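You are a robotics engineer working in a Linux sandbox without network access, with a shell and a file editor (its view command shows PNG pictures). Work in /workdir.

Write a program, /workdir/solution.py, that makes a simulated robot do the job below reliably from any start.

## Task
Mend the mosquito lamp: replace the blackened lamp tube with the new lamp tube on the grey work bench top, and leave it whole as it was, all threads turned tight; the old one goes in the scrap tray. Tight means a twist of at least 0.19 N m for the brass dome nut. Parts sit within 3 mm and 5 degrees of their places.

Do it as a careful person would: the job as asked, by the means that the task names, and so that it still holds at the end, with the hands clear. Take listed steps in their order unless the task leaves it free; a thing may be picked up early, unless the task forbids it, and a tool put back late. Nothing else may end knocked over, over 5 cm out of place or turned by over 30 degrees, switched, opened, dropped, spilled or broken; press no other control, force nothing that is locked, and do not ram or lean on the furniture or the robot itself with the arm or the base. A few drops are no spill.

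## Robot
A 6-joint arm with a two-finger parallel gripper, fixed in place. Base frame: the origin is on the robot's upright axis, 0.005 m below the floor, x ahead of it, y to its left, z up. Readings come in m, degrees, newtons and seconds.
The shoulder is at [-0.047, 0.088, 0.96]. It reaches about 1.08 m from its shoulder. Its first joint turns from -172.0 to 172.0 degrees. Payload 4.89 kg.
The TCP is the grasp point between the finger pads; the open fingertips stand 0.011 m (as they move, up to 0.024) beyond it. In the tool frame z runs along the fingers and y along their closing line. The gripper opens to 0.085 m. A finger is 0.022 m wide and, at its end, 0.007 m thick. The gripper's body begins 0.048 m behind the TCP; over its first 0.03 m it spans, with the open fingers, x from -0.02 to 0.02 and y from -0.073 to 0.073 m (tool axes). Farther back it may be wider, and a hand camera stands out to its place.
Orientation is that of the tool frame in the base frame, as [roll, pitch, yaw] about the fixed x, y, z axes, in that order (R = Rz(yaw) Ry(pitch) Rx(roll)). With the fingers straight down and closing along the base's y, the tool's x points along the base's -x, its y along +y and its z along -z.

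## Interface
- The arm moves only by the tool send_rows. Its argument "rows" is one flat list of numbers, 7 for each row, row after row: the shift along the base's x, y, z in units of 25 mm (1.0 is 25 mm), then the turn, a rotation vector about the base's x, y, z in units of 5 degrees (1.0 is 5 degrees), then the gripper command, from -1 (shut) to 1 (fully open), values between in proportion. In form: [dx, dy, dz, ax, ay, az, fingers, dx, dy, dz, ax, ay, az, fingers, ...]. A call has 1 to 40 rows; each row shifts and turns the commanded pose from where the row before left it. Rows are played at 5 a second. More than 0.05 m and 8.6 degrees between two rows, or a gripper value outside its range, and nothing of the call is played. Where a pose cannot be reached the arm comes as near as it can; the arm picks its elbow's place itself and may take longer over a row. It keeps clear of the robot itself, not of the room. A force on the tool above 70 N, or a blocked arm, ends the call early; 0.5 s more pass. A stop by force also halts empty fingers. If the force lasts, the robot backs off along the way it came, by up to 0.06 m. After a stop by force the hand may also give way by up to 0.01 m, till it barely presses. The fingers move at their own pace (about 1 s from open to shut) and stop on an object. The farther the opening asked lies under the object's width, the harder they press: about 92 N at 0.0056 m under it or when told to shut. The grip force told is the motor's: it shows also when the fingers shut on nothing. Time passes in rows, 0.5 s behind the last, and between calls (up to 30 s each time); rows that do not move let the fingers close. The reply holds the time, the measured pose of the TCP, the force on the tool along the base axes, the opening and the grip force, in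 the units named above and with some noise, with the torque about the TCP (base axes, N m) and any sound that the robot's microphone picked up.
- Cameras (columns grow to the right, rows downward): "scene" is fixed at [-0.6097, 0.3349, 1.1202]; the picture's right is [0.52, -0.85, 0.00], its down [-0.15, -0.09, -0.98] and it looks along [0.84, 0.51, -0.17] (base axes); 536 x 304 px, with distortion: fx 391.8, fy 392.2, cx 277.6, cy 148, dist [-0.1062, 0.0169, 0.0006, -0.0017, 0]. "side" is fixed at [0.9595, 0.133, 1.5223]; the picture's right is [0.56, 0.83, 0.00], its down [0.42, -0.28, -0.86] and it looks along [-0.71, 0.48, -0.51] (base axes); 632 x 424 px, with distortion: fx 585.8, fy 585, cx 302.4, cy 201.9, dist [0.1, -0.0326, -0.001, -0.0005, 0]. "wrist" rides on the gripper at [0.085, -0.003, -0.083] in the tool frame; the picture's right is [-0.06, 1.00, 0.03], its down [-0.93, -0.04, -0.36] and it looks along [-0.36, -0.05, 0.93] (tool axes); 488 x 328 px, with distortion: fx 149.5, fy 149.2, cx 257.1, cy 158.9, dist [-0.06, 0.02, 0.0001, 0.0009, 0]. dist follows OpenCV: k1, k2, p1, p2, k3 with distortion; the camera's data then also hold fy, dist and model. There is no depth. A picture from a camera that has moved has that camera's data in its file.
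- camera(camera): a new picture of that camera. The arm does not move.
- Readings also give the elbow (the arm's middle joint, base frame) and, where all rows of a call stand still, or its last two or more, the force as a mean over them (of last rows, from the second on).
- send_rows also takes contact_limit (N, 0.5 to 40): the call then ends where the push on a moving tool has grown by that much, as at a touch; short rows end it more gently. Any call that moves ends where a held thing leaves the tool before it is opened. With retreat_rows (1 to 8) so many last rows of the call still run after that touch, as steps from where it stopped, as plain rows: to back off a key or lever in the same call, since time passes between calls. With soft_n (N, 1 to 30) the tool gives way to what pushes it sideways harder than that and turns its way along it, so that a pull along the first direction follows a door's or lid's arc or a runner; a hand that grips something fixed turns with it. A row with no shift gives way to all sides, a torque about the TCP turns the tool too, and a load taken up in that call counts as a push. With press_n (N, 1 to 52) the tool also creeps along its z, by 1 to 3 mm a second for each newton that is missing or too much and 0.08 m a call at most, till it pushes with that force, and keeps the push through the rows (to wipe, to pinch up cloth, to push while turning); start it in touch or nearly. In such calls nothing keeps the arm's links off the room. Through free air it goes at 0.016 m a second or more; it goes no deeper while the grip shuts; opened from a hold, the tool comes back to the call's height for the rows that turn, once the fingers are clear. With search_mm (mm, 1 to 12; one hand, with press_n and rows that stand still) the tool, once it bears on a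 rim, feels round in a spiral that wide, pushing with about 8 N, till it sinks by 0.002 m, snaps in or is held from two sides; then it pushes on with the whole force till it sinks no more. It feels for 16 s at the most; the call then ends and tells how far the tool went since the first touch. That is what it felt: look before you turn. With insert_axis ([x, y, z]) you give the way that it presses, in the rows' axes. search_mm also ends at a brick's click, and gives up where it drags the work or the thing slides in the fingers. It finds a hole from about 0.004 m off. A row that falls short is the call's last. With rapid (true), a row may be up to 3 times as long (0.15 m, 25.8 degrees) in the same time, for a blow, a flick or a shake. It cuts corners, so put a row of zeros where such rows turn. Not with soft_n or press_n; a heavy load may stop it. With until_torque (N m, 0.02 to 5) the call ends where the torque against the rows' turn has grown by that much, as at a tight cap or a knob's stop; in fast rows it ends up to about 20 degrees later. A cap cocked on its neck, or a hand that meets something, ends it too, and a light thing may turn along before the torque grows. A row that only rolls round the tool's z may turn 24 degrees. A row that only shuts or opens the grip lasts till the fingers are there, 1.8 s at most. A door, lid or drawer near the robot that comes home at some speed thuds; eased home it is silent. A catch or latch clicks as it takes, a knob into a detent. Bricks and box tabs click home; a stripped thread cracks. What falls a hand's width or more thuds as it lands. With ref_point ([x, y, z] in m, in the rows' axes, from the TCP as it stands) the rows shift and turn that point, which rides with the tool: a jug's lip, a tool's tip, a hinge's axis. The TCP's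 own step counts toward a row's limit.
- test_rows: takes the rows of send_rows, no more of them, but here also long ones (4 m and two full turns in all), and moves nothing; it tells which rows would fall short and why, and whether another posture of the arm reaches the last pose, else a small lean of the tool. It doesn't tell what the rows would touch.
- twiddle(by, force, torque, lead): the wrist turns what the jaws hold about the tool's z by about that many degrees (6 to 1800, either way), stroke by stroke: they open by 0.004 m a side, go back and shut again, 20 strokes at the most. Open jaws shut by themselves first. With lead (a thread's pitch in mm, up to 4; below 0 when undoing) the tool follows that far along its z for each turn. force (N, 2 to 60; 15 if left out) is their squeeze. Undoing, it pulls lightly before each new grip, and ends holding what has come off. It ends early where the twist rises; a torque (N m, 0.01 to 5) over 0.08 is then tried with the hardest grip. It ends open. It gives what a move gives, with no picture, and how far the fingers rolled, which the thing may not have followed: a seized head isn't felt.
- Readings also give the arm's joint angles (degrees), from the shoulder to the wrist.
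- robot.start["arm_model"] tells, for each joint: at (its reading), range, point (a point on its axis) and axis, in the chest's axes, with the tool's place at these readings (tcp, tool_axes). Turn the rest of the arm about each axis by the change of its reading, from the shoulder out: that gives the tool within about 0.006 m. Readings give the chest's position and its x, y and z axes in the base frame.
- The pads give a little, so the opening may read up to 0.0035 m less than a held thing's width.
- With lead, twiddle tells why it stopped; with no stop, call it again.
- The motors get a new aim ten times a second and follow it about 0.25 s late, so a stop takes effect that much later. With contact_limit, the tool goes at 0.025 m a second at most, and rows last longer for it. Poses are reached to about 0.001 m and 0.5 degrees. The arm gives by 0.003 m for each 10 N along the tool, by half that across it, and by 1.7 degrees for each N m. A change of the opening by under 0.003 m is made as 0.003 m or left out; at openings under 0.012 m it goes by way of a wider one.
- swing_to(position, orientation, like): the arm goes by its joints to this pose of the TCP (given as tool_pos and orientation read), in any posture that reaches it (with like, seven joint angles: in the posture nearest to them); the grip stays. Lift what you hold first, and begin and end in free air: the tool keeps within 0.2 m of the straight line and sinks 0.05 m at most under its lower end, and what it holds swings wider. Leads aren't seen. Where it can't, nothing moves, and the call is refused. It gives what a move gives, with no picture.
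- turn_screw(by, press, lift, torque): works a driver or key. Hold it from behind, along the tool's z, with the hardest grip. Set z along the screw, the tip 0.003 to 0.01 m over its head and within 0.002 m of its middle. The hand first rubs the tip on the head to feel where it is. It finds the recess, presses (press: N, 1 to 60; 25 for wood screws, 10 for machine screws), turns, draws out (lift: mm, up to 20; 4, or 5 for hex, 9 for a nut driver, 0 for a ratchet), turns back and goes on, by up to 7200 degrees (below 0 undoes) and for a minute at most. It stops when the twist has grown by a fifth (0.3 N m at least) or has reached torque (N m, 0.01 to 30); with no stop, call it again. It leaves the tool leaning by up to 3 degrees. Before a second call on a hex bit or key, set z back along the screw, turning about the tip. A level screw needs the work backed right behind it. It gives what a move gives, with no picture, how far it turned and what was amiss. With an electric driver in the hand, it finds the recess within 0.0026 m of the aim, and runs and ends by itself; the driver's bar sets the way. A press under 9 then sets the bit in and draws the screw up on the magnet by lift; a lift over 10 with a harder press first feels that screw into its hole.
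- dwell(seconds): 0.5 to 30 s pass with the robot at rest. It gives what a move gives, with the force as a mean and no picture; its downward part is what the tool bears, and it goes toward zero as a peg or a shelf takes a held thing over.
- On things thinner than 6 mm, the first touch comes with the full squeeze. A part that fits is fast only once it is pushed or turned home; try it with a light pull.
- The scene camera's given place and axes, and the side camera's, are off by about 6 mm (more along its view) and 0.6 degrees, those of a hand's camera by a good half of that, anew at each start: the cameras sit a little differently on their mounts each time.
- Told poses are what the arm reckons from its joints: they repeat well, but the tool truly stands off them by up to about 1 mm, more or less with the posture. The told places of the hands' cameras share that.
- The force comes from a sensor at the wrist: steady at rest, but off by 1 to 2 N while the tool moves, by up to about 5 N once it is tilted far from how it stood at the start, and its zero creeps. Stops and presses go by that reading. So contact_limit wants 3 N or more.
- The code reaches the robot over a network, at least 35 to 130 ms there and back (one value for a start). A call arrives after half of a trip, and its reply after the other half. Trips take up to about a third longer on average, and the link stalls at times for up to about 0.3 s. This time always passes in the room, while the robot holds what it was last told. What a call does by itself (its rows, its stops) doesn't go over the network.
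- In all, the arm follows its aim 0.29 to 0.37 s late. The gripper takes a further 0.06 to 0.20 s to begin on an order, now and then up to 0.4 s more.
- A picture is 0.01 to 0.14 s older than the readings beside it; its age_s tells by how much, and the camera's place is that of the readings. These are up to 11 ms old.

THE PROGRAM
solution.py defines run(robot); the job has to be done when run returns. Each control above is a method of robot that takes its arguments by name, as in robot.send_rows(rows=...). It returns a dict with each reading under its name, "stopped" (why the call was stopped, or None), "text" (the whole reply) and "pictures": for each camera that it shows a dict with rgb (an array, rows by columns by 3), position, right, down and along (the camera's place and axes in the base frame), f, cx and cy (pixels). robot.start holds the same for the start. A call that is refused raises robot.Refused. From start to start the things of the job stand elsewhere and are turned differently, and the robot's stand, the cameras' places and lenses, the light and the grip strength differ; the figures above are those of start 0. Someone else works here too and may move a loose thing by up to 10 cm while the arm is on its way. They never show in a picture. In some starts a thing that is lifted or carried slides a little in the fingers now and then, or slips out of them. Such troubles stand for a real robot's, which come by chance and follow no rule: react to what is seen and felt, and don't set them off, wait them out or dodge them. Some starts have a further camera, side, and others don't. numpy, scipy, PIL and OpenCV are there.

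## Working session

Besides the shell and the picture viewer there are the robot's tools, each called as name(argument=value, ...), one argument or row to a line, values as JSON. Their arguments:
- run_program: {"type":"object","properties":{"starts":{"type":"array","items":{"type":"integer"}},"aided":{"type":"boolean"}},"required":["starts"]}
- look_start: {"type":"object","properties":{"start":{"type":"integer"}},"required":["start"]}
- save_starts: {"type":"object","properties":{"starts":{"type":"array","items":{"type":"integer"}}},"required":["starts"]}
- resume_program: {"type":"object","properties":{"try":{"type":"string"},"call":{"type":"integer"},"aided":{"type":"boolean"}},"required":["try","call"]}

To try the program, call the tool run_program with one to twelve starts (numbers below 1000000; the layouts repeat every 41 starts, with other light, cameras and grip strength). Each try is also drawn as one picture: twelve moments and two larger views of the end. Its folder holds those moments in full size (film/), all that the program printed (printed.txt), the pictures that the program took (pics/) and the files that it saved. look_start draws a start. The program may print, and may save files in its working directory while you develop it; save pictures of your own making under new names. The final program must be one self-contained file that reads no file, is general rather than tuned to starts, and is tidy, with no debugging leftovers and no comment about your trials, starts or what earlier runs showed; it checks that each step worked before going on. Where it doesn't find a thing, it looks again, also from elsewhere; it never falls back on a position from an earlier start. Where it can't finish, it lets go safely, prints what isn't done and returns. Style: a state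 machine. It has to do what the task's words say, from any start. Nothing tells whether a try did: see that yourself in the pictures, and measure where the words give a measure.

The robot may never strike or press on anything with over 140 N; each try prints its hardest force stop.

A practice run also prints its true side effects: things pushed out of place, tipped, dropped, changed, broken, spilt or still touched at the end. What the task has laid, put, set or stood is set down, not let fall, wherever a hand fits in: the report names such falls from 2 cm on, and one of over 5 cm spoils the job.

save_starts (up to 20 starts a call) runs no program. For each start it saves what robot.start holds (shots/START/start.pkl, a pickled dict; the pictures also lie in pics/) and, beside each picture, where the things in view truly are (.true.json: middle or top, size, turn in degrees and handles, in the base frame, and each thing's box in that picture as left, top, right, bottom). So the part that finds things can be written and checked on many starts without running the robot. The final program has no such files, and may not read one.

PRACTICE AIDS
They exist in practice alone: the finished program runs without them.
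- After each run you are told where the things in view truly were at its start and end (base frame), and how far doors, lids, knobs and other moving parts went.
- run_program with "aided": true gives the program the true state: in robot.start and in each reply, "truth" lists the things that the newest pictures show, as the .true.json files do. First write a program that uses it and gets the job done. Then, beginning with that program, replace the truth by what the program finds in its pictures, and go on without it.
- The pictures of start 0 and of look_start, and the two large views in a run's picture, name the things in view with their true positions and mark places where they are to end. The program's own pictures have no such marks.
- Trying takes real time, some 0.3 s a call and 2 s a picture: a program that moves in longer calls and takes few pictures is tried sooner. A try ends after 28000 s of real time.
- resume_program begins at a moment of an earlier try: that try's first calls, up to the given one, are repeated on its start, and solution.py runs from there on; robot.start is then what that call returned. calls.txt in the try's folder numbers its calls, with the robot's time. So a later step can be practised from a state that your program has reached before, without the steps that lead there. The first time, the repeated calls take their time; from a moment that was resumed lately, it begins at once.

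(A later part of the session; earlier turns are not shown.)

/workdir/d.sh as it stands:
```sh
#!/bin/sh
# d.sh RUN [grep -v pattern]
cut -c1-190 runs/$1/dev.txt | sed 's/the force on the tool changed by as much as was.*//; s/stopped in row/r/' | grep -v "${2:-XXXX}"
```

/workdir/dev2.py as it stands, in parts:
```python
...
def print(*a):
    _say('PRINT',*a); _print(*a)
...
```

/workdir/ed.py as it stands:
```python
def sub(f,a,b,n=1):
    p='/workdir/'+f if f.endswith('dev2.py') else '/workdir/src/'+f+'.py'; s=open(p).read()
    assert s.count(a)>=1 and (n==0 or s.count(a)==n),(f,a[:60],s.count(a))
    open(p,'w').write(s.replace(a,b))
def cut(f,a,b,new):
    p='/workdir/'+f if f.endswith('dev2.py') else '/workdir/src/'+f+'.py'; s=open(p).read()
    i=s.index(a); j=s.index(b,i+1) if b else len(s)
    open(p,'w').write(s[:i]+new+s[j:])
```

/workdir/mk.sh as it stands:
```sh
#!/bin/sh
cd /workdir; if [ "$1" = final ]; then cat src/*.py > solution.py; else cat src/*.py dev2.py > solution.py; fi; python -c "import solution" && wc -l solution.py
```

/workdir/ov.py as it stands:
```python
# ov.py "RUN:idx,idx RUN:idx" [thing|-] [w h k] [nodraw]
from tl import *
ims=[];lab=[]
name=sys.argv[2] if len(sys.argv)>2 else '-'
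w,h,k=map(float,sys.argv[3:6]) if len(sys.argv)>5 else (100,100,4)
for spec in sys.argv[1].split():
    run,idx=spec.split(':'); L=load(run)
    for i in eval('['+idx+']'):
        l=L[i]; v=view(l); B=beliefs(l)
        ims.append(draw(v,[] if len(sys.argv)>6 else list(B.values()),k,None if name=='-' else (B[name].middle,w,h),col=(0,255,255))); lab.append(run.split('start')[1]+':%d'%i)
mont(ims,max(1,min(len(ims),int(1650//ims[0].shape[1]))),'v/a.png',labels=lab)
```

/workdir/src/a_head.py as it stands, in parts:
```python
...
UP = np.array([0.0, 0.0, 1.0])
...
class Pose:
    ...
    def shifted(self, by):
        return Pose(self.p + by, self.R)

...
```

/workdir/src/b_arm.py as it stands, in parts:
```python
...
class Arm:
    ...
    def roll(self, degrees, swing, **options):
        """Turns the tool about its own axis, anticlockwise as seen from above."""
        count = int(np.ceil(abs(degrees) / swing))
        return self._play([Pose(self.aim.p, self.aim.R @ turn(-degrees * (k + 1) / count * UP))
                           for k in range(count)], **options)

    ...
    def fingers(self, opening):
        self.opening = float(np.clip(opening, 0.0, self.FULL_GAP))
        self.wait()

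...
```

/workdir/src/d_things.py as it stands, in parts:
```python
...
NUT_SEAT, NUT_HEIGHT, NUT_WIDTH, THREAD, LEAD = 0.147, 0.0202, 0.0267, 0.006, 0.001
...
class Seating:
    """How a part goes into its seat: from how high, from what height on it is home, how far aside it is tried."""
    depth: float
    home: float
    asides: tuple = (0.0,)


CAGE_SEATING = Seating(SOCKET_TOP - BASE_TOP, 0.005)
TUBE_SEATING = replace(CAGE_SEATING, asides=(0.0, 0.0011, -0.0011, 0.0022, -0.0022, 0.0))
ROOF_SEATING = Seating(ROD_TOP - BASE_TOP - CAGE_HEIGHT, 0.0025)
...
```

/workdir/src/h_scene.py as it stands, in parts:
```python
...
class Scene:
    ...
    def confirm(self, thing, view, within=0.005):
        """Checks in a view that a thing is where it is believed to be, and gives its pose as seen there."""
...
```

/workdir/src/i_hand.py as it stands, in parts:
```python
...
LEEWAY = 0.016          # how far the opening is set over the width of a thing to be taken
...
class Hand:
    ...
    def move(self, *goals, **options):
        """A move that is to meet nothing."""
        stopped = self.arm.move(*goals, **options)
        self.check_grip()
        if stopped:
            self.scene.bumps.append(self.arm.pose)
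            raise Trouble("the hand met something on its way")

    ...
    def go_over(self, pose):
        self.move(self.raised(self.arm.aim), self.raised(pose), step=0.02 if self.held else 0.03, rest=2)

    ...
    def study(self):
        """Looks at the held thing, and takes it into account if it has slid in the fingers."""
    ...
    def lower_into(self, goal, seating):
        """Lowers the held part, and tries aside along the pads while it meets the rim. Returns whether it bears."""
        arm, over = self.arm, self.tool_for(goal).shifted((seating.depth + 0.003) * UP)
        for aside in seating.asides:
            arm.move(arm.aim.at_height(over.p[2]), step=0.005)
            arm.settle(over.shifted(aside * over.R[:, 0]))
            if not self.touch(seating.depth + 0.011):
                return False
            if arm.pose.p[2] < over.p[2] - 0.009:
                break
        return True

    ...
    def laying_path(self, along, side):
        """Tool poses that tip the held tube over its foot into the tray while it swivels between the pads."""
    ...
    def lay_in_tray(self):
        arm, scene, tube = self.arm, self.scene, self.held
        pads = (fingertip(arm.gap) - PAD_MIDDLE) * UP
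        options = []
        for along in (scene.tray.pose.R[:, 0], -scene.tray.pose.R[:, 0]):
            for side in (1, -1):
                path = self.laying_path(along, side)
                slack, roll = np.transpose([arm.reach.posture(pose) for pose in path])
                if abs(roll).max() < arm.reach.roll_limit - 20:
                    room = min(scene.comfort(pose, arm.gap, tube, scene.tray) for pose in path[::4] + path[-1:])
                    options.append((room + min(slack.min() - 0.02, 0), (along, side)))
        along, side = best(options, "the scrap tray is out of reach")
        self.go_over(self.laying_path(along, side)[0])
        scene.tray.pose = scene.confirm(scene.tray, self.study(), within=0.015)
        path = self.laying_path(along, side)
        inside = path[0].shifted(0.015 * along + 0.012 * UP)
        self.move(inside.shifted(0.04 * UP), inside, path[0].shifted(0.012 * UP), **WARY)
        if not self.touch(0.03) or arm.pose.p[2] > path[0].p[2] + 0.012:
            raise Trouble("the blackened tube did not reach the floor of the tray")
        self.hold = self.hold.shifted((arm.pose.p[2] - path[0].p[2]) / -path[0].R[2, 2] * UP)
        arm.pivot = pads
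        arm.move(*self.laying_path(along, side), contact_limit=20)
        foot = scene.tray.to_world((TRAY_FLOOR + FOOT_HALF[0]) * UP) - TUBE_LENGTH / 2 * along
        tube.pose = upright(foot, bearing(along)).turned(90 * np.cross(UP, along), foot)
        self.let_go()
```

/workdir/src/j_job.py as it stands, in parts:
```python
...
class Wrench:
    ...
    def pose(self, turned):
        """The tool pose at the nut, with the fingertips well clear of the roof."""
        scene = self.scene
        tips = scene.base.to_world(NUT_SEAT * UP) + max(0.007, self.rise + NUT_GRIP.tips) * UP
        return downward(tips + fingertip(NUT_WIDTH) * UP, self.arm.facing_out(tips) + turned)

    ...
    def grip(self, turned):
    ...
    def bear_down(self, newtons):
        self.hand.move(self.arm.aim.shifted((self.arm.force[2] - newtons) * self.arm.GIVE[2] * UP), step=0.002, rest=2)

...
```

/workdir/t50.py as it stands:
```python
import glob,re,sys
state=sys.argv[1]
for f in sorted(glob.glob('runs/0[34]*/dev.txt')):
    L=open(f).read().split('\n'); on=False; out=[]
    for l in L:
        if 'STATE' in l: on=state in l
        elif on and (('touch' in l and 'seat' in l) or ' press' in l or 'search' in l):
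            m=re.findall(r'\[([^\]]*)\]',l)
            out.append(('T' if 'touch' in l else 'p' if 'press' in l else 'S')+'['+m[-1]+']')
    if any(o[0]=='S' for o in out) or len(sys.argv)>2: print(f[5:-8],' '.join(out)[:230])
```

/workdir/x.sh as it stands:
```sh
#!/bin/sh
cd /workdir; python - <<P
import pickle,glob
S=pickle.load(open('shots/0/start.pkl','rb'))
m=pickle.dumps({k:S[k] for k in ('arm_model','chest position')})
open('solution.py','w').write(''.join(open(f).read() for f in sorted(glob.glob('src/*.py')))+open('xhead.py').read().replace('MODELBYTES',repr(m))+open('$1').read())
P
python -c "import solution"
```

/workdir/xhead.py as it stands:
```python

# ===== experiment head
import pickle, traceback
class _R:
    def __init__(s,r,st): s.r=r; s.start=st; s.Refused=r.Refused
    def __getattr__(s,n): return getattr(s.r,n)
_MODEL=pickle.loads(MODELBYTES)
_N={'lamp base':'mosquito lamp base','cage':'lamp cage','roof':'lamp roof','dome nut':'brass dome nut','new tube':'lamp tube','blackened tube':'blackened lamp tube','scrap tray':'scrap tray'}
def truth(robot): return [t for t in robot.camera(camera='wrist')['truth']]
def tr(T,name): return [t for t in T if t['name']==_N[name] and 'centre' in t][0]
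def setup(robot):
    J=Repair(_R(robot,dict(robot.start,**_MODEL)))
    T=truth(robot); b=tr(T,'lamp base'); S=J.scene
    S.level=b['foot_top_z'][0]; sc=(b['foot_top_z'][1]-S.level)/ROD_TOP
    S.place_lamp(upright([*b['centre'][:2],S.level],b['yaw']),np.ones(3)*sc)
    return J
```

View /workdir/v/b.png

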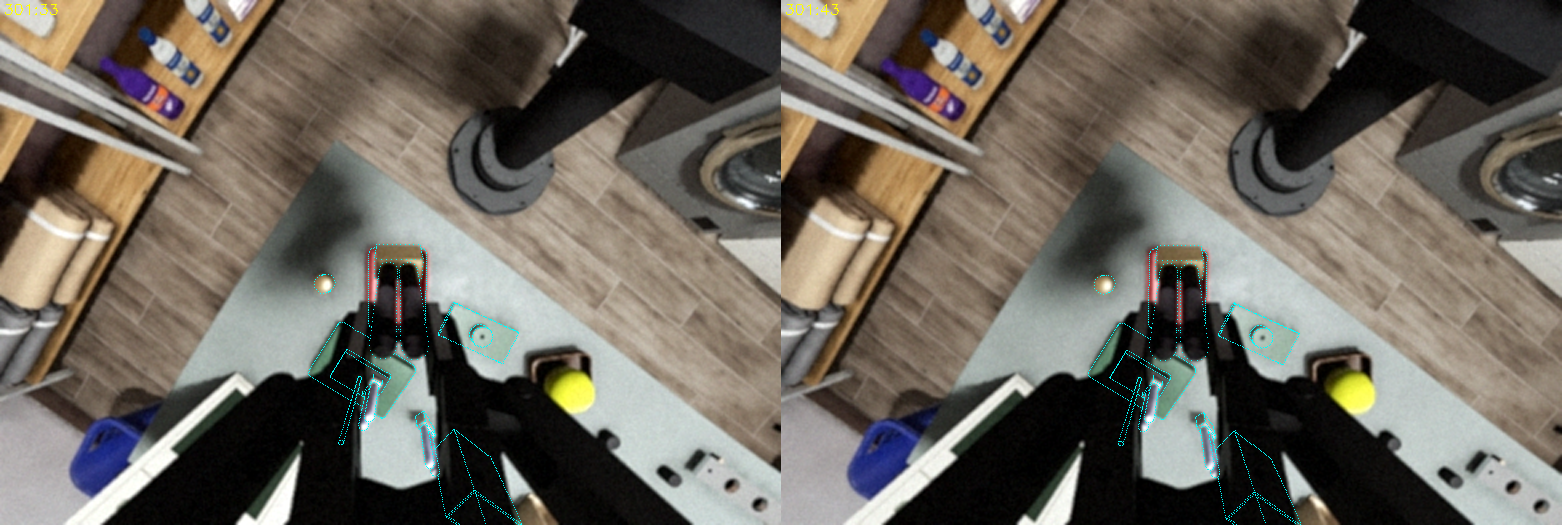

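View /workdir/v/a.png

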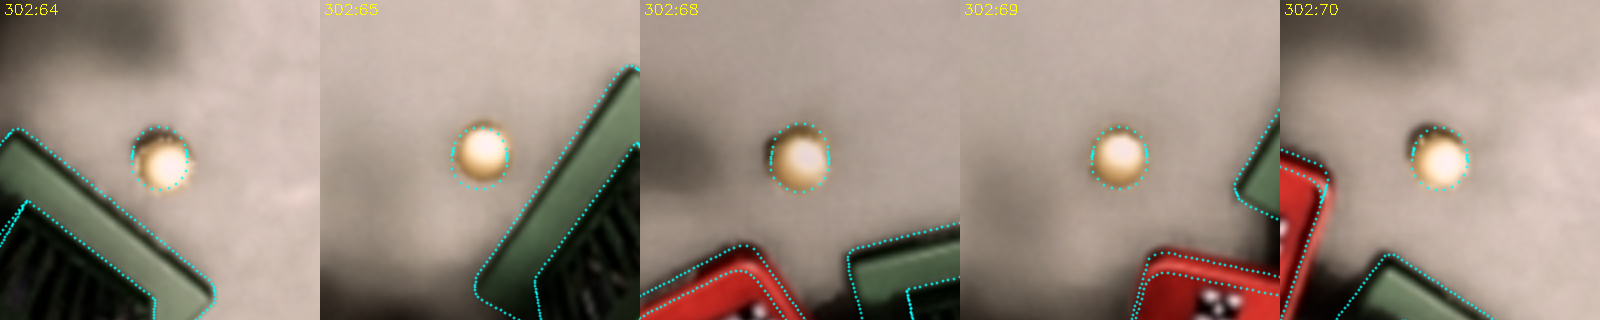

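```bash
cd /workdir; cat > /tmp/e.py <<'E'
import sys; sys.path.insert(0,'/workdir')
from ed import *
sub('d_things','''    """How a part goes into its seat: from how high, from what height on it is home, how far aside it is tried."""
''','''    """How a part goes into its seat: from how high, from what height on it is home, and where it is tried (mm)."""
''')
sub('d_things','asides: tuple = (0.0,)','tries: tuple = ((0, 0),)')
sub('d_things','asides=(0.0, 0.0011, -0.0011, 0.0022, -0.0022, 0.0))','tries=((0, 0), (1, 0), (-1, 0), (0, 0.8), (0, -0.8), (2, 0), (-2, 0), (0, 0)))')
sub('i_hand','''"""Lowers the held part, and tries aside along the pads while it meets the rim. Returns whether it bears."""''','''"""Lowers the held part, a little aside each time that it meets the rim. Returns whether something bears it."""''')
sub('i_hand','for aside in seating.asides:','for aside in np.array(seating.tries) / 1000:')
sub('i_hand','over.shifted(aside * over.R[:, 0])','over.shifted(over.R[:, :2] @ aside)')
sub('i_hand','''        self.go_over(self.laying_path(along, side)[0])
        scene.tray.pose = scene.confirm(scene.tray, self.study(), within=0.015)
        path = self.laying_path(along, side)
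        inside = path[0].shifted(0.015 * along + 0.012 * UP)
''','''        across = scene.tray.pose.R[:, 1]
        beside = 0.08 * across * np.sign(across @ (arm.reach.shoulder - scene.tray.pose.p))
        self.go_over(self.laying_path(along, side)[0].shifted(beside))
        scene.tray.pose = scene.confirm(scene.tray, self.study(), within=0.015)
        path = self.laying_path(along, side)
        inside = path[0].shifted(0.015 * along + 0.012 * UP)
        self.go_over(inside)
''')
E
python3 /tmp/e.py; awk 'length>120' src/*.py
cat > e32.py <<'E'
def run(robot):
    J=setup(robot); A,S,H,W=J.arm,J.scene,J.hand,J.wrench
    def ny():
        T=truth(robot); return [t['yaw'] for t in T if t['name'] in('brass dome nut','mosquito lamp base')]
    print('open',ny())
    A.opening=NUT_WIDTH+LEEWAY; H.go_over(W.pose(45)); H.move(W.pose(45),step=0.002,contact_limit=4)
    W.grip(45); W.grip(-45)
    for ang,sg in ((-45,1),(20,-1)):
        W.grip(ang); A.fingers(0.0); W.bear_down(25); W.bear_down(25); print(A.squeeze)
        o=[]
        for k in range(12 if sg>0 else 40):
            A.roll(2*sg,2); o.append('%.2f'%A.twist+''.join(l for l in A.reading['text'].split('\n') if 'sound' in l.lower() or 'heard' in l.lower()))
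            if sg>0 and k%2: o.append(ny()[1:])
        print('roll',*o)
        A.fingers(NUT_WIDTH+LEEWAY); print('released',ny())
E
./x.sh e32.py; tail -3 runs/045_start301/calls.txt
```

```text
480 1029.2 s send_rows
481 1029.3 s camera
482 1029.3 s camera
```

resume_program(
  try="045_start301",
  call=480,
  aided=true,
)

```text
start 301: the program ran to its end; ended at 1117 s after 88 calls; force stops 0; side effects: the hand isn't clear of mz nut; picture: runs/046_start301/film.png
truly, at the start (base frame, m): mosquito lamp base middle [0.219, 0.775, 0.82], turned -7.0 degrees; lamp tube middle [0.085, 0.817, 0.788], turned 58.0 degrees; lamp tube middle [0.196, 0.778, 0.808], turned -7.0 degrees; lamp cage middle [0.219, 0.775, 0.815], turned -7.0 degrees; lamp roof middle [0.219, 0.775, 0.877], turned -7.0 degrees; brass dome nut middle [0.219, 0.775, 0.901], turned -58.0 degrees; blackened lamp tube middle [0.241, 0.772, 0.808], turned -7.0 degrees; scrap tray top [0.224, 0.629, 0.743], turned 114.0 degrees; scrap tray middle [0.224, 0.629, 0.752], turned 114.0 degrees; tennis ball middle [-0.082, 0.656, 0.776], turned -58.0 degrees; brown lost property dish middle [-0.082, 0.656, 0.752], turned -58.0 degrees
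truly, at the end (base frame, m): mosquito lamp base middle [0.218, 0.774, 0.82], turned -7.0 degrees; lamp tube middle [0.241, 0.772, 0.808], turned 173.0 degrees; lamp tube middle [0.195, 0.777, 0.808], turned -7.0 degrees; lamp cage middle [0.219, 0.775, 0.815], turned -7.0 degrees; lamp roof middle [0.218, 0.774, 0.877], turned -7.0 degrees; brass dome nut middle [0.218, 0.774, 0.899], turned -41.0 degrees; blackened lamp tube middle [0.226, 0.635, 0.75], turned -66.0 degrees; scrap tray top [0.225, 0.627, 0.743], turned 115.0 degrees; scrap tray middle [0.225, 0.627, 0.752], turned 115.0 degrees; lamp leaflet middle [0.222, 1.045, 0.882], turned -19.0 degrees; tennis ball middle [-0.082, 0.656, 0.776], turned -58.0 degrees; brown lost property dish middle [-0.082, 0.656, 0.752], turned -58.0 degrees; pink pump middle [-0.177, 0.9, 0.803], turned -11.0 degrees; yellow pump head middle [-0.176, 0.742, 0.75], turned 3.0 degrees
open [-7.0, -16.0]
89.8
roll -0.38 -0.36 [-13.0] -0.29 -0.22 [-8.0] -0.16 -0.14 [-5.0] -0.09 -0.08 [0.0] -0.07 -0.06 [4.0] -0.04 0.04 [8.0]
released [-7.0, 8.0]
89.5
roll -0.02 0.02 0.04 0.06 0.06 0.15 0.10 0.16 0.28 0.32 0.35 0.34 0.37 0.37 0.27 0.21 0.37 0.43 0.46 0.55 0.58 0.63 0.62 0.70 0.74 0.77 0.82 0.84 0.89 0.90 0.92 0.98 0.97 0.95 1.04 1.11 1.08 1.05 1.02 1.00
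released [-7.0, -41.0]
```

```bash
cd /workdir; ./mk.sh; python3 -c "import solution"; grep -n "def lower_into" -A12 src/i_hand.py
```

```text
1831 solution.py
193:    def lower_into(self, goal, seating):
194-        """Lowers the held part, a little aside each time that it meets the rim. Returns whether something bears it."""
195-        arm, over = self.arm, self.tool_for(goal).shifted((seating.depth + 0.003) * UP)
196-        for aside in np.array(seating.tries) / 1000:
197-            arm.move(arm.aim.at_height(over.p[2]), step=0.005)
198-            arm.settle(over.shifted(over.R[:, :2] @ aside))
199-            if not self.touch(seating.depth + 0.011):
200-                return False
201-            if arm.pose.p[2] < over.p[2] - 0.009:
202-                break
203-        return True
204-
205-    def work_in(self, home, search):
```

run_program(
  starts=[301,307,308,309,310,311,312,313,314,315,316,317],
  aided=true,
)

```text
start 301: the program ran to its end; ended at 1009 s after 477 calls; force stops 0; side effects: none; picture: runs/047_start301/film.png
truly, at the start (base frame, m): mosquito lamp base middle [0.219, 0.775, 0.82], turned -7.0 degrees; lamp tube middle [0.085, 0.817, 0.788], turned 58.0 degrees; lamp tube middle [0.196, 0.778, 0.808], turned -7.0 degrees; lamp cage middle [0.219, 0.775, 0.815], turned -7.0 degrees; lamp roof middle [0.219, 0.775, 0.877], turned -7.0 degrees; brass dome nut middle [0.219, 0.775, 0.901], turned -58.0 degrees; blackened lamp tube middle [0.241, 0.772, 0.808], turned -7.0 degrees; scrap tray top [0.224, 0.629, 0.743], turned 114.0 degrees; scrap tray middle [0.224, 0.629, 0.752], turned 114.0 degrees; tennis ball middle [-0.082, 0.656, 0.776], turned -58.0 degrees; brown lost property dish middle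 [-0.082, 0.656, 0.752], turned -58.0 degrees
truly, at the end (base frame, m): mosquito lamp base middle [0.218, 0.775, 0.82], turned -7.0 degrees; lamp tube middle [0.241, 0.772, 0.808], turned 173.0 degrees; lamp tube middle [0.196, 0.778, 0.808], turned -7.0 degrees; lamp cage middle [0.218, 0.775, 0.815], turned -7.0 degrees; lamp roof middle [0.219, 0.775, 0.877], turned -7.0 degrees; brass dome nut middle [0.218, 0.775, 0.899], turned -16.0 degrees; blackened lamp tube middle [0.223, 0.633, 0.75], turned -66.0 degrees; scrap tray top [0.224, 0.628, 0.743], turned 114.0 degrees; scrap tray middle [0.224, 0.628, 0.752], turned 114.0 degrees; lamp leaflet middle [0.222, 1.045, 0.882], turned -19.0 degrees; tennis ball middle [-0.082, 0.656, 0.776], turned -58.0 degrees
fit_roof: the roof does not come free
The lamp is mended; its nut took a twist of 0.32 N m.

start 307: the program ran to its end; ended at 1049 s after 481 calls; force stops 0; side effects: none; picture: runs/047_start307/film.png
truly, at the start (base frame, m): mosquito lamp base middle [0.122, 0.726, 0.814], turned -16.0 degrees; lamp tube middle [-0.035, 0.848, 0.784], turned 137.0 degrees; lamp tube middle [0.101, 0.731, 0.803], turned -16.0 degrees; lamp cage middle [0.122, 0.726, 0.809], turned -16.0 degrees; lamp roof middle [0.122, 0.726, 0.867], turned -16.0 degrees; brass dome nut middle [0.122, 0.726, 0.89], turned 109.0 degrees; blackened lamp tube middle [0.143, 0.72, 0.803], turned -16.0 degrees; scrap tray top [0.314, 0.782, 0.743], turned -6.0 degrees
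truly, at the end (base frame, m): mosquito lamp base middle [0.122, 0.726, 0.814], turned -16.0 degrees; lamp tube middle [0.143, 0.72, 0.803], turned 163.0 degrees; lamp tube middle [0.102, 0.732, 0.803], turned -16.0 degrees; lamp cage middle [0.122, 0.726, 0.809], turned -15.0 degrees; lamp roof middle [0.122, 0.726, 0.867], turned -15.0 degrees; brass dome nut middle [0.122, 0.726, 0.888], turned 42.0 degrees; blackened lamp tube middle [0.318, 0.779, 0.749], turned 174.0 degrees; scrap tray top [0.314, 0.782, 0.743], turned -6.0 degrees; scrap tray middle [0.314, 0.782, 0.752], turned -6.0 degrees; tennis ball middle [-0.19, 0.725, 0.776], turned -51.0 degrees; lamp leaflet middle [0.125, 1.105, 0.874], turned -8.0 degrees; brown lost property dish middle [-0.19, 0.725, 0.752], turned -51.0 degrees
The lamp is mended; its nut took a twist of 0.30 N m.

start 308: the program ran to its end; ended at 971 s after 458 calls; force stops 0; side effects: none; picture: runs/047_start308/film.png
truly, at the start (base frame, m): mosquito lamp base middle [0.179, 0.822, 0.811], turned -31.0 degrees; lamp tube middle [0.292, 0.705, 0.78], turned -109.0 degrees; lamp tube middle [0.16, 0.833, 0.799], turned -31.0 degrees; lamp cage middle [0.179, 0.822, 0.806], turned -31.0 degrees; lamp roof middle [0.179, 0.822, 0.864], turned -31.0 degrees; brass dome nut middle [0.179, 0.822, 0.886], turned -48.0 degrees; blackened lamp tube middle [0.197, 0.81, 0.799], turned -31.0 degrees; scrap tray top [0.379, 0.803, 0.738], turned 8.0 degrees
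truly, at the end (base frame, m): mosquito lamp base middle [0.179, 0.821, 0.811], turned -31.0 degrees; lamp tube middle [0.197, 0.81, 0.799], turned -31.0 degrees; lamp tube middle [0.16, 0.833, 0.799], turned -31.0 degrees; lamp cage middle [0.178, 0.822, 0.806], turned -31.0 degrees; lamp roof middle [0.179, 0.822, 0.864], turned -31.0 degrees; brass dome nut middle [0.179, 0.821, 0.885], turned -101.0 degrees; blackened lamp tube middle [0.38, 0.791, 0.745], turned 2.0 degrees; scrap tray top [0.387, 0.801, 0.738], turned 7.0 degrees; lamp leaflet middle [0.18, 1.099, 0.873], turned 4.0 degrees; scrap tray middle [0.387, 0.801, 0.749], turned 7.0 degrees; tennis ball middle [-0.101, 0.768, 0.771], turned 12.0 degrees; brown lost property dish middle [-0.101, 0.768, 0.747], turned 12.0 degrees; pink pump middle [-0.168, 0.915, 0.797], turned -6.0 degrees
The lamp is mended; its nut took a twist of 0.30 N m.

start 309: the program ran to its end; ended at 985 s after 444 calls; force stops 0; side effects: none; picture: runs/047_start309/film.png
truly, at the start (base frame, m): mosquito lamp base middle [0.034, 0.798, 0.824], turned -18.0 degrees; lamp tube middle [-0.033, 0.953, 0.794], turned 155.0 degrees; lamp tube middle [0.013, 0.805, 0.813], turned -18.0 degrees; lamp cage middle [0.034, 0.798, 0.819], turned -18.0 degrees; lamp roof middle [0.034, 0.798, 0.877], turned -18.0 degrees; brass dome nut middle [0.034, 0.798, 0.898], turned -18.0 degrees; blackened lamp tube middle [0.054, 0.792, 0.813], turned -18.0 degrees; scrap tray top [0.257, 0.874, 0.752], turned -12.0 degrees
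truly, at the end (base frame, m): mosquito lamp base middle [0.033, 0.798, 0.824], turned -18.0 degrees; lamp tube middle [0.053, 0.792, 0.813], turned -18.0 degrees; lamp tube middle [0.013, 0.805, 0.813], turned -18.0 degrees; lamp cage middle [0.033, 0.798, 0.819], turned -19.0 degrees; lamp roof middle [0.034, 0.798, 0.877], turned -18.0 degrees; brass dome nut middle [0.033, 0.798, 0.898], turned -43.0 degrees; blackened lamp tube middle [0.252, 0.874, 0.759], turned -12.0 degrees; scrap tray top [0.257, 0.874, 0.752], turned -12.0 degrees; tennis ball middle [-0.226, 0.855, 0.785], turned -21.0 degrees; scrap tray middle [0.257, 0.874, 0.763], turned -12.0 degrees; brown lost property dish middle [-0.226, 0.855, 0.761], turned -21.0 degrees; lamp leaflet middle [0.041, 1.145, 0.873], turned 6.0 degrees
The lamp is mended; its nut took a twist of 0.31 N m.

start 310: the program ran to its end; ended at 1131 s after 512 calls; force stops 0; side effects: none; picture: runs/047_start310/film.png
truly, at the start (base frame, m): mosquito lamp base middle [0.502, 0.582, 0.825], turned -25.0 degrees; lamp tube middle [0.457, 0.819, 0.793], turned 9.0 degrees; lamp tube middle [0.481, 0.592, 0.812], turned -25.0 degrees; lamp cage middle [0.502, 0.582, 0.819], turned -25.0 degrees; lamp roof middle [0.502, 0.582, 0.881], turned -25.0 degrees; brass dome nut middle [0.502, 0.582, 0.903], turned -25.0 degrees; blackened lamp tube middle [0.522, 0.573, 0.812], turned -25.0 degrees; scrap tray top [0.601, 0.723, 0.748], turned 123.0 degrees
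truly, at the end (base frame, m): mosquito lamp base middle [0.502, 0.582, 0.825], turned -26.0 degrees; lamp tube middle [0.522, 0.573, 0.812], turned 155.0 degrees; lamp tube middle [0.481, 0.592, 0.812], turned -26.0 degrees; lamp cage middle [0.501, 0.582, 0.819], turned -25.0 degrees; lamp roof middle [0.502, 0.583, 0.881], turned -25.0 degrees; brass dome nut middle [0.502, 0.582, 0.903], turned 37.0 degrees; blackened lamp tube middle [0.603, 0.714, 0.756], turned -57.0 degrees; scrap tray top [0.601, 0.723, 0.748], turned 123.0 degrees; scrap tray middle [0.601, 0.723, 0.759], turned 123.0 degrees; tennis ball middle [0.299, 0.686, 0.781], turned -75.0 degrees; brown lost property dish middle [0.299, 0.686, 0.756], turned -75.0 degrees; lamp leaflet middle [0.677, 0.889, 0.875], turned -34.0 degrees; yellow pump head middle [0.352, 0.852, 0.755], turned -62.0 degrees
The lamp is mended; its nut took a twist of 0.31 N m.

start 311: the program ran to its end; ended at 961 s after 458 calls; force stops 0; side effects: none; picture: runs/047_start311/film.png
truly, at the start (base frame, m): mosquito lamp base middle [0.371, 0.48, 0.826], turned -43.0 degrees; lamp tube middle [0.457, 0.385, 0.795], turned -115.0 degrees; lamp tube middle [0.355, 0.495, 0.814], turned -43.0 degrees; lamp cage middle [0.371, 0.48, 0.821], turned -43.0 degrees; lamp roof middle [0.371, 0.48, 0.88], turned -43.0 degrees; brass dome nut middle [0.371, 0.48, 0.903], turned 137.0 degrees; blackened lamp tube middle [0.387, 0.465, 0.814], turned -43.0 degrees; scrap tray top [0.593, 0.428, 0.752], turned 54.0 degrees; tennis ball middle [0.275, 0.604, 0.786], turned -32.0 degrees; brown lost property dish middle [0.275, 0.604, 0.761], turned -32.0 degrees; thumb nut middle [0.173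, 0.697, 0.76], turned -41.0 degrees; yellow pump head middle [0.262, 0.726, 0.76], turned 0.0 degrees
truly, at the end (base frame, m): mosquito lamp base middle [0.371, 0.48, 0.826], turned -43.0 degrees; lamp tube middle [0.387, 0.465, 0.814], turned -43.0 degrees; lamp tube middle [0.355, 0.495, 0.814], turned -43.0 degrees; lamp cage middle [0.37, 0.481, 0.821], turned -43.0 degrees; lamp roof middle [0.371, 0.481, 0.88], turned -43.0 degrees; brass dome nut middle [0.371, 0.48, 0.902], turned 95.0 degrees; blackened lamp tube middle [0.597, 0.432, 0.759], turned -125.0 degrees; scrap tray top [0.592, 0.428, 0.752], turned 54.0 degrees; tennis ball middle [0.275, 0.604, 0.786], turned -32.0 degrees; brown lost property dish middle [0.275, 0.604, 0.761], turned -32.0 degrees; scrap tray middle [0.592, 0.428, 0.762], turned 54.0 degrees; yellow pump head middle [0.262, 0.726, 0.76], turned 0.0 degrees; pink pump middle [0.353, 0.833, 0.812], turned -42.0 degrees; thumb nut middle [0.173, 0.697, 0.76], turned -41.0 degrees
The lamp is mended; its nut took a twist of 0.36 N m.

start 312: the program ran to its end; ended at 1024 s after 479 calls; force stops 0; side effects: none; picture: runs/047_start312/film.png
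truly, at the start (base frame, m): mosquito lamp base middle [0.003, 0.696, 0.823], turned 1.0 degrees; lamp tube middle [-0.165, 0.73, 0.792], turned -70.0 degrees; lamp tube middle [-0.018, 0.696, 0.811], turned 1.0 degrees; lamp cage middle [0.003, 0.696, 0.817], turned 1.0 degrees; lamp roof middle [0.003, 0.696, 0.875], turned 1.0 degrees; brass dome nut middle [0.003, 0.696, 0.897], turned -128.0 degrees; blackened lamp tube middle [0.025, 0.696, 0.811], turned 1.0 degrees; scrap tray top [-0.018, 0.884, 0.75], turned -104.0 degrees
truly, at the end (base frame, m): mosquito lamp base middle [0.004, 0.697, 0.823], turned 1.0 degrees; lamp tube middle [0.025, 0.697, 0.811], turned 2.0 degrees; lamp tube middle [-0.018, 0.696, 0.811], turned 1.0 degrees; lamp cage middle [0.003, 0.696, 0.817], turned 1.0 degrees; lamp roof middle [0.004, 0.696, 0.875], turned 1.0 degrees; brass dome nut middle [0.004, 0.697, 0.896], turned 30.0 degrees; blackened lamp tube middle [-0.019, 0.878, 0.757], turned -103.0 degrees; scrap tray top [-0.018, 0.89, 0.75], turned -105.0 degrees; scrap tray middle [-0.018, 0.89, 0.76], turned -105.0 degrees
The lamp is mended; its nut took a twist of 0.30 N m.

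start 313: the program ran to its end; ended at 1069 s after 507 calls; force stops 0; side effects: none; picture: runs/047_start313/film.png
truly, at the start (base frame, m): mosquito lamp base middle [0.615, 0.68, 0.82], turned -67.0 degrees; lamp tube middle [0.482, 0.891, 0.788], turned 64.0 degrees; lamp tube middle [0.606, 0.7, 0.807], turned -67.0 degrees; lamp cage middle [0.615, 0.68, 0.814], turned -67.0 degrees; lamp roof middle [0.615, 0.68, 0.875], turned -67.0 degrees; brass dome nut middle [0.615, 0.68, 0.898], turned -134.0 degrees; blackened lamp tube middle [0.624, 0.659, 0.807], turned -67.0 degrees; scrap tray top [0.77, 0.601, 0.743], turned -34.0 degrees
truly, at the end (base frame, m): mosquito lamp base middle [0.615, 0.679, 0.82], turned -67.0 degrees; lamp tube middle [0.624, 0.658, 0.807], turned 113.0 degrees; lamp tube middle [0.606, 0.7, 0.807], turned -67.0 degrees; lamp cage middle [0.614, 0.68, 0.814], turned -67.0 degrees; lamp roof middle [0.614, 0.68, 0.875], turned -67.0 degrees; brass dome nut middle [0.615, 0.679, 0.897], turned 17.0 degrees; blackened lamp tube middle [0.767, 0.601, 0.75], turned 146.0 degrees; scrap tray top [0.772, 0.599, 0.743], turned -34.0 degrees; lamp leaflet middle [0.773, 0.876, 0.88], turned -29.0 degrees; scrap tray middle [0.772, 0.599, 0.753], turned -34.0 degrees; tennis ball middle [0.317, 0.793, 0.777], turned 9.0 degrees
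fit_roof: the roof is not where it was
The lamp is mended; its nut took a twist of 0.31 N m.

start 314: the program ran to its end; ended at 1082 s after 506 calls; force stops 0; side effects: none; picture: runs/047_start314/film.png
truly, at the start (base frame, m): mosquito lamp base middle [0.218, 0.776, 0.816], turned -12.0 degrees; lamp tube middle [0.121, 0.925, 0.783], turned -98.0 degrees; lamp tube middle [0.196, 0.78, 0.803], turned -12.0 degrees; lamp cage middle [0.218, 0.776, 0.81], turned -12.0 degrees; lamp roof middle [0.218, 0.776, 0.872], turned -12.0 degrees; brass dome nut middle [0.218, 0.776, 0.895], turned 21.0 degrees; blackened lamp tube middle [0.24, 0.771, 0.803], turned -12.0 degrees; scrap tray top [0.398, 0.838, 0.739], turned -6.0 degrees
truly, at the end (base frame, m): mosquito lamp base middle [0.218, 0.776, 0.816], turned -12.0 degrees; lamp tube middle [0.24, 0.771, 0.803], turned -11.0 degrees; lamp tube middle [0.196, 0.78, 0.803], turned -12.0 degrees; lamp cage middle [0.217, 0.776, 0.81], turned -11.0 degrees; lamp roof middle [0.218, 0.775, 0.872], turned -11.0 degrees; brass dome nut middle [0.218, 0.776, 0.894], turned 49.0 degrees; blackened lamp tube middle [0.393, 0.837, 0.746], turned 174.0 degrees; scrap tray top [0.398, 0.838, 0.739], turned -6.0 degrees; scrap tray middle [0.398, 0.838, 0.75], turned -6.0 degrees; tennis ball middle [-0.104, 0.799, 0.772], turned 27.0 degrees
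fit_new_tube: the fingers did not find the new tube
The lamp is mended; its nut took a twist of 0.34 N m.

start 315: the program ran to its end; ended at 1010 s after 477 calls; force stops 0; side effects: none; picture: runs/047_start315/film.png
truly, at the start (base frame, m): mosquito lamp base middle [0.246, 0.645, 0.83], turned -41.0 degrees; lamp tube middle [0.074, 0.804, 0.797], turned -51.0 degrees; lamp tube middle [0.229, 0.66, 0.817], turned -41.0 degrees; lamp cage middle [0.246, 0.645, 0.824], turned -41.0 degrees; lamp roof middle [0.246, 0.645, 0.886], turned -41.0 degrees; brass dome nut middle [0.246, 0.645, 0.91], turned 42.0 degrees; blackened lamp tube middle [0.264, 0.63, 0.817], turned -41.0 degrees; scrap tray top [0.273, 0.804, 0.752], turned 119.0 degrees; tennis ball middle [-0.141, 0.779, 0.785], turned -60.0 degrees
truly, at the end (base frame, m): mosquito lamp base middle [0.25, 0.646, 0.83], turned -46.0 degrees; lamp tube middle [0.266, 0.63, 0.817], turned -46.0 degrees; lamp tube middle [0.234, 0.662, 0.817], turned -46.0 degrees; lamp cage middle [0.25, 0.645, 0.824], turned -46.0 degrees; lamp roof middle [0.251, 0.645, 0.886], turned -46.0 degrees; brass dome nut middle [0.25, 0.646, 0.909], turned 30.0 degrees; blackened lamp tube middle [0.277, 0.798, 0.76], turned 119.0 degrees; scrap tray top [0.273, 0.804, 0.752], turned 119.0 degrees; scrap tray middle [0.273, 0.804, 0.762], turned 119.0 degrees
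The lamp is mended; its nut took a twist of 0.30 N m.

start 316: the program ran to its end; ended at 993 s after 490 calls; force stops 0; side effects: none; picture: runs/047_start316/film.png
truly, at the start (base frame, m): mosquito lamp base middle [0.395, 0.476, 0.814], turned -65.0 degrees; lamp tube middle [0.446, 0.647, 0.784], turned 111.0 degrees; lamp tube middle [0.386, 0.496, 0.802], turned -65.0 degrees; lamp cage middle [0.395, 0.476, 0.808], turned -65.0 degrees; lamp roof middle [0.395, 0.476, 0.866], turned -65.0 degrees; brass dome nut middle [0.395, 0.476, 0.887], turned -65.0 degrees; blackened lamp tube middle [0.404, 0.457, 0.802], turned -65.0 degrees; scrap tray top [0.543, 0.63, 0.742], turned 49.0 degrees
truly, at the end (base frame, m): mosquito lamp base middle [0.395, 0.476, 0.814], turned -66.0 degrees; lamp tube middle [0.404, 0.456, 0.802], turned 114.0 degrees; lamp tube middle [0.386, 0.496, 0.802], turned -66.0 degrees; lamp cage middle [0.395, 0.477, 0.808], turned -65.0 degrees; lamp roof middle [0.394, 0.476, 0.866], turned -65.0 degrees; brass dome nut middle [0.395, 0.476, 0.887], turned 28.0 degrees; blackened lamp tube middle [0.549, 0.634, 0.749], turned 69.0 degrees; scrap tray top [0.543, 0.629, 0.742], turned 49.0 degrees; scrap tray middle [0.543, 0.629, 0.753], turned 49.0 degrees; tennis ball middle [0.167, 0.648, 0.775], turned -10.0 degrees; brown lost property dish middle [0.167, 0.648, 0.751], turned -10.0 degrees
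The lamp is mended; its nut took a twist of 0.35 N m.

start 317: the program ran to its end; ended at 948 s after 433 calls; force stops 0; side effects: none; picture: runs/047_start317/film.png
truly, at the start (base frame, m): mosquito lamp base middle [0.129, 0.748, 0.823], turned 18.0 degrees; lamp tube middle [-0.062, 0.94, 0.793], turned -46.0 degrees; lamp tube middle [0.109, 0.742, 0.812], turned 18.0 degrees; lamp cage middle [0.129, 0.748, 0.818], turned 18.0 degrees; lamp roof middle [0.129, 0.748, 0.876], turned 18.0 degrees; brass dome nut middle [0.129, 0.748, 0.897], turned -80.0 degrees; blackened lamp tube middle [0.149, 0.755, 0.812], turned 18.0 degrees; scrap tray top [0.258, 0.876, 0.752], turned -2.0 degrees
truly, at the end (base frame, m): mosquito lamp base middle [0.129, 0.749, 0.823], turned 18.0 degrees; lamp tube middle [0.149, 0.755, 0.812], turned 18.0 degrees; lamp tube middle [0.109, 0.742, 0.812], turned 18.0 degrees; lamp cage middle [0.129, 0.749, 0.818], turned 18.0 degrees; lamp roof middle [0.129, 0.749, 0.876], turned 19.0 degrees; brass dome nut middle [0.129, 0.749, 0.896], turned 7.0 degrees; blackened lamp tube middle [0.252, 0.874, 0.759], turned 177.0 degrees; scrap tray top [0.258, 0.876, 0.752], turned -2.0 degrees; scrap tray middle [0.258, 0.876, 0.762], turned -2.0 degrees; lamp leaflet middle [0.118, 1.093, 0.881], turned -3.0 degrees
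The lamp is mended; its nut took a twist of 0.39 N m.
```

```bash
cd /workdir; ./d.sh 047_start301 | grep -B8 -A12 'PRINT fit_roof'; echo; ./d.sh 047_start314 | grep -B8 -A12 'PRINT fit_new'; echo;  ./d.sh 047_start315 | grep 'wrench\|lamp base' | cut -c1-170; python3 t50.py fit_new_tube all | grep ^047
```

```text
 573.3 #262   confirm cage pic 49 0.64 0.64/0.94@0 0.47/0.94@17 d [-0.1 0.6] -0.2 ERR[0.8 -0.2 -0.4] yaw -0.7 tilt 0.0/0
 573.3 #262 STATE fit_roof
 581.5 #266   recognise roof pic 51 2 0.63/0.83@0 0.38/0.71@18 0.36/0.62@233 0.33/0.62@20 ERR[-0.7 0.5 -0.3] yaw -0.3 tilt 0.0/0
 581.5 #266   take roof mark -1 pitch 0
 592.9 #269   confirm roof pic 52 0.65 0.65/0.99@0 0.46/0.72@19 d [0.6 -0.2] -0.2 ERR[-0.1 0.3 -0.3] yaw -0.5 tilt 0.0/0
 604.2 #276   close roof gap-w 0.1 35.4 [ 0.16 -0.45  0.82] j6 -14
 607.9 #279       stop r 7: the held thing left the tool; the commanded pose is  [-0.1, 0.3, -0.8] z 0.0626 
 609.8 #280       stop  [-1.8, -5.4, 31.4] z 0.0477 
 613.5 #280 PRINT fit_roof: the roof does not come free
 613.5 #280 STATE recover
 613.5 #281       stop  [-1.6, -5.4, 31.2] z 0.0477 
 628.6 #288   recognise lamp base pic 54 2 0.66/0.37@0 0.42/0.50@27 0.38/0.46@27 0.36/0.46@26 ERR[-0.3 0.8 0.2] yaw -0.5 tilt 0.0/0
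 628.6 #288 STATE fit_roof
 637.1 #292   recognise roof pic 56 2 0.63/0.84@0 0.41/0.69@20 0.37/0.61@230 0.36/0.63@19 ERR[-0.8 -0.0 -0.3] yaw -0.3 tilt 0.0/0
 637.1 #292   take roof mark -1 pitch 0
 648.1 #295   confirm roof pic 57 0.65 0.65/0.99@0 0.46/0.73@18 d [0.8 -0.1] 0.1 ERR[0.1 -0.2 -0.3] yaw -0.2 tilt 0.0/0
 656.1 #299   close roof gap-w 0.1 34.6 [ 0.23 -0.2  -0.02] j6 -15
 666.8 #304   study roof pic 58 0.71 0.72 0.72 0.72 0.33 0.29 0.28 0.26 ERR[0.2 -0.4 0.0] yaw 0.3 tilt 0.1/0 
 666.8 #304   confirm lamp base pic 58 0.67 0.67/0.51@0 0.50/0.45@26 d [0.0 1.0] 0.2 ERR[-0.1 1.2 0.2] yaw -0.3 tilt 0.0/0
 670.2 #307   study roof pic 59 0.71 0.74 0.74 0.74 0.33 0.27 0.32 0.34 ERR[0.2 -0.2 -0.5] yaw -0.5 tilt 0.1/0 
 672.7 #310       stop r 23: 

 467.6 #215     touch True bottom 7.9
 479.4 #219 STATE scrap_old_tube
 486.6 #223   recognise scrap tray pic 35 2 0.79/0.87@0 0.52/0.68@23 0.49/0.73@22 0.40/0.33@19 ERR[1.3 -0.9 -1.2] yaw 0.2 tilt 0.0/0
 486.6 #223   cover 0.31
 486.6 #223 STATE fit_new_tube
 494.8 #227   recognise new tube pic 37 2 0.67/0.90@0 0.62/0.87@6 0.56/0.84@7 0.53/0.79@9 ERR[2.1 -6.1 0.6] yaw 55.4 tilt 0.0/0
 494.8 #227   take new tube mark -60 pitch -5
 502.4 #230   confirm new tube pic 38 0.66 0.66/0.99@0 0.48/0.91@8 d [-0.2 -0.2] 0.6 ERR[1.9 -6.3 0.6] yaw 56.0 tilt 0.0/0
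 512.6 #235 PRINT fit_new_tube: the fingers did not find the new tube
 512.6 #235 STATE recover
 525.9 #242   recognise lamp base pic 40 2 0.81/0.43@0 0.45/0.49@28 0.39/0.55@28 0.37/0.39@27 ERR[-0.2 -0.2 -0.5] yaw 0.5 tilt 0.0/0
 525.9 #242 STATE fit_new_tube
 535.1 #246   recognise new tube pic 42 2 0.69/0.82@0 0.55/0.65@6 0.49/0.66@4 0.42/0.59@7 ERR[-0.1 0.4 0.6] yaw 0.7 tilt 0.0/0
 535.1 #246   take new tube mark -16 pitch -5
 543.2 #249   confirm new tube pic 43 0.74 0.75/0.94@0 d [0.2 -0.4] -0.3 ERR[0.1 0.0 0.6] yaw 0.5 tilt 0.0/0
 554.9 #256   close new tube gap-w -0.2 27.2 [0.31 0.73 0.61] j6 -7
 565.4 #260   study new tube pic 44 0.80 0.80 0.80 0.68 0.50 0.48 0.46 0.45 ERR[-0.1 0.4 0.4] yaw 0.9 tilt 0.2/0 
 573.4 #262       stop r 23: 
 578.5 #262     touch True bottom 0.1
 583.1 #265   confirm new tube pic 45 0.67 0.67/0.86@0 d [0.2 0.6] -0.4 ERR[0.2 0.7 0.6] yaw -0.4 tilt 0.0/0
 591.1 #269   recognise new tube pic 47 2 0.71/0.76@0 0.39/0.61@2 0.32/0.61@2 0.31/0.58@0 ERR[0.2 0.8 0.6] yaw 0.2 tilt 0.0/0

  80.1 #30   confirm lamp base pic 14 0.77 0.77/0.81@0 0.34/0.77@32 d [0.1 -0.2] 0.0 ERR[0.9 0.0 -0.0] yaw -0.0 tilt 0.0/0
 113.7 #43   confirm lamp base pic 19 0.72 0.72/0.66@0 0.42/0.72@33 d [-0.1 -0.3] -0.4 ERR[0.7 -0.0 -0.6] yaw -0.4 tilt 0.0/0
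 271.2 #125   wrench undo None rise 6.0 axis 0.3 0.0 0.0 0.1 0.0 0.2 0.0 0.2 0.1 0.0 0.2 0.2 0.1 0.2 0.0 0.4 0.1 0.3 [ 0.78  0.2  -1.14] 88.2 ERR[0.6 -0.0 -0.6] yaw -0.4 
 299.6 #135   confirm lamp base pic 22 0.73 0.73/0.97@0 0.39/0.78@35 d [0.5 -0.1] 0.3 ERR[1.0 -0.2 -0.6] yaw -0.1 tilt 0.0/0
 344.3 #152   confirm lamp base pic 25 0.57 0.57/0.58@0 0.37/0.50@36 d [0.3 0.5] 0.2 ERR[0.9 0.5 -0.6] yaw 0.1 tilt 0.0/0
 391.2 #170   confirm lamp base pic 29 0.69 0.69/0.57@0 0.40/0.36@31 d [0.7 0.6] -0.0 ERR[1.3 0.6 -0.6] yaw 0.1 tilt 0.0/0
 405.3 #177   confirm lamp base pic 32 0.70 0.70/0.17@0 0.46/0.11@37 d [0.4 0.2] 0.1 ERR[1.0 0.2 -0.6] yaw 0.2 tilt 0.0/0
 496.9 #214   confirm lamp base pic 39 0.72 0.77/0.45@0 0.59/0.30@35 d [0.7 -0.1] -0.1 ERR[1.3 -0.2 -0.6] yaw 0.1 tilt 0.0/0
 535.2 #238   confirm lamp base pic 42 0.72 0.72/0.14@0 0.44/0.09@36 d [0.5 -0.1] -0.1 ERR[1.1 -0.1 -0.6] yaw -0.1 tilt 0.0/0
 576.1 #256   confirm lamp base pic 46 0.67 0.67/0.31@0 0.44/0.42@34 d [0.7 -0.0] -0.1 ERR[1.3 -0.0 -0.6] yaw -0.2 tilt 0.0/0
 599.5 #268   confirm lamp base pic 49 0.63 0.63/0.38@0 0.47/0.50@35 d [-0.1 0.6] 0.0 ERR[0.5 0.6 -0.6] yaw -0.2 tilt 0.0/0
 637.4 #284   confirm lamp base pic 53 0.72 0.72/0.52@0 0.48/0.34@35 d [0.7 0.3] -0.0 ERR[1.3 0.2 -0.6] yaw -0.2 tilt 0.0/0
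 666.7 #302   confirm lamp base pic 56 0.77 0.77/0.98@0 0.37/0.87@36 d [0.9 -0.1] -0.1 ERR[1.5 -0.2 -0.6] yaw -0.3 tilt 0.0/0
 705.4 #318   confirm lamp base pic 60 0.78 0.78/0.97@0 0.40/0.88@30 d [0.7 -0.2] -0.0 ERR[1.2 -0.2 -0.6] yaw -0.4 tilt 0.0/0
 724.7 #333   confirm lamp base pic 63 0.76 0.76/0.87@0 0.36/0.83@34 d [0.5 -0.2] 0.0 ERR[1.1 -0.2 -0.6] yaw -0.3 tilt 0.0/0
 727.9 #335   confirm lamp base pic 64 0.74 0.74/0.70@0 0.39/0.81@32 d [0.3 -0.3] -0.0 ERR[0.9 -0.4 -0.6] yaw -0.3 tilt 0.0/0
 912.4 #415   wrench run_down True rise 0.0 axis 0.1 0.3 0.0 0.1 0.1 0.1 0.2 0.1 0.1 0.1 0.1 0.1 0.0 0.1 0.3 0.1 0.1 0.1 0.0 0.2 [ 0.5 -2.2  2.3] 27.5 ERR[0.4 0.4 -0.6] y
 923.4 #420   confirm lamp base pic 65 0.66 0.66/0.71@0 0.33/0.51@34 d [1.0 -0.9] 0.3 ERR[1.4 -0.6 -0.6] yaw -0.1 tilt 0.0/0
 960.4 #446   wrench tighten 0.2 rise 0.0 axis 0.3 0.1 0.17 0.25 0.17 0.24 -0.11 0.21 -0.09 0.32 0.11 0.21 -0.08 [ 1.05 -0.96  0.83] 0.0 ERR[0.2 0.2 -0.6] yaw -0.1 tilt 0
 967.6 #450   recognise lamp base pic 67 2 0.72/0.80@0 0.35/0.83@33 0.34/0.74@32 0.27/0.58@33 ERR[0.9 -0.7 -0.6] yaw -0.2 tilt 0.0/0
 970.8 #452   confirm lamp base pic 68 0.63 0.63/0.69@0 0.30/0.82@33 d [0.2 0.1] 0.0 ERR[1.2 -0.6 -0.6] yaw -0.2 tilt 0.0/0
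 998.9 #469   wrench tighten 0.3 rise 0.0 axis 0.1 0.7 0.46 0.29 [ 0.92 -0.98  0.98] 0.1 ERR[0.4 -0.2 -0.6] yaw -0.2 tilt 0.0/0
1006.1 #473   recognise lamp base pic 70 2 0.70/0.78@0 0.35/0.72@32 0.34/0.82@34 0.27/0.59@33 ERR[0.5 -0.6 -0.6] yaw -0.3 tilt 0.0/0
047_start301 T[0.5 -0.0 -0.5] p[0.6 -0.3 -0.5]
047_start307 T[0.3 -0.4 -0.6] p[0.4 -0.5 -0.6]
047_start308 T[-0.3 0.4 -0.4] p[-0.2 0.3 -0.5]
047_start309 T[0.4 0.5 -0.3] p[0.3 0.3 -0.3]
047_start310 T[0.3 -0.0 -0.3] p[0.2 -0.5 -0.4]
047_start311 T[0.2 0.1 -0.8] p[0.1 -0.1 -0.9]
047_start312 T[0.2 0.3 12.6] T[1.7 0.4 12.5] T[-0.8 -0.1 12.6] T[0.3 -0.6 12.4] T[0.3 1.4 12.4] T[2.5 0.8 12.5] T[-2.1 -0.3 12.3] T[0.7 0.5 12.4] p[1.0 0.7 12.4] S[-0.1 1.0 -0.5] p[-0.1 1.2 -0.5]
047_start313 T[0.4 0.2 -0.4] p[0.3 0.0 -0.4]
047_start314 T[-0.5 -0.1 -0.5] p[-0.6 -0.1 -0.6]
047_start315 T[0.3 0.3 13.5] T[0.6 0.1 13.3] T[-0.7 0.9 -0.5] p[-0.8 0.8 -0.5]
047_start316 T[0.8 -0.1 -0.5] p[0.3 -0.3 -0.6]
047_start317 T[-0.3 -0.7 -0.3] p[-0.2 -0.5 -0.4]
```

```bash
cd /workdir; ./d.sh 047_start314 | grep 'recognise new'; python3 ov.py "047_start314:17,18,36,37,38" "new tube" 64 64 5
```

```text
 107.1 #41   recognise new tube pic 18 2 0.72/0.83@0 0.51/0.77@7 0.51/0.75@4 0.39/0.78@3 ERR[-0.1 -0.3 0.6] yaw -0.0 tilt 0.0/0
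 494.8 #227   recognise new tube pic 37 2 0.67/0.90@0 0.62/0.87@6 0.56/0.84@7 0.53/0.79@9 ERR[2.1 -6.1 0.6] yaw 55.4 tilt 0.0/0
 535.1 #246   recognise new tube pic 42 2 0.69/0.82@0 0.55/0.65@6 0.49/0.66@4 0.42/0.59@7 ERR[-0.1 0.4 0.6] yaw 0.7 tilt 0.0/0
 591.1 #269   recognise new tube pic 47 2 0.71/0.76@0 0.39/0.61@2 0.32/0.61@2 0.31/0.58@0 ERR[0.2 0.8 0.6] yaw 0.2 tilt 0.0/0
```

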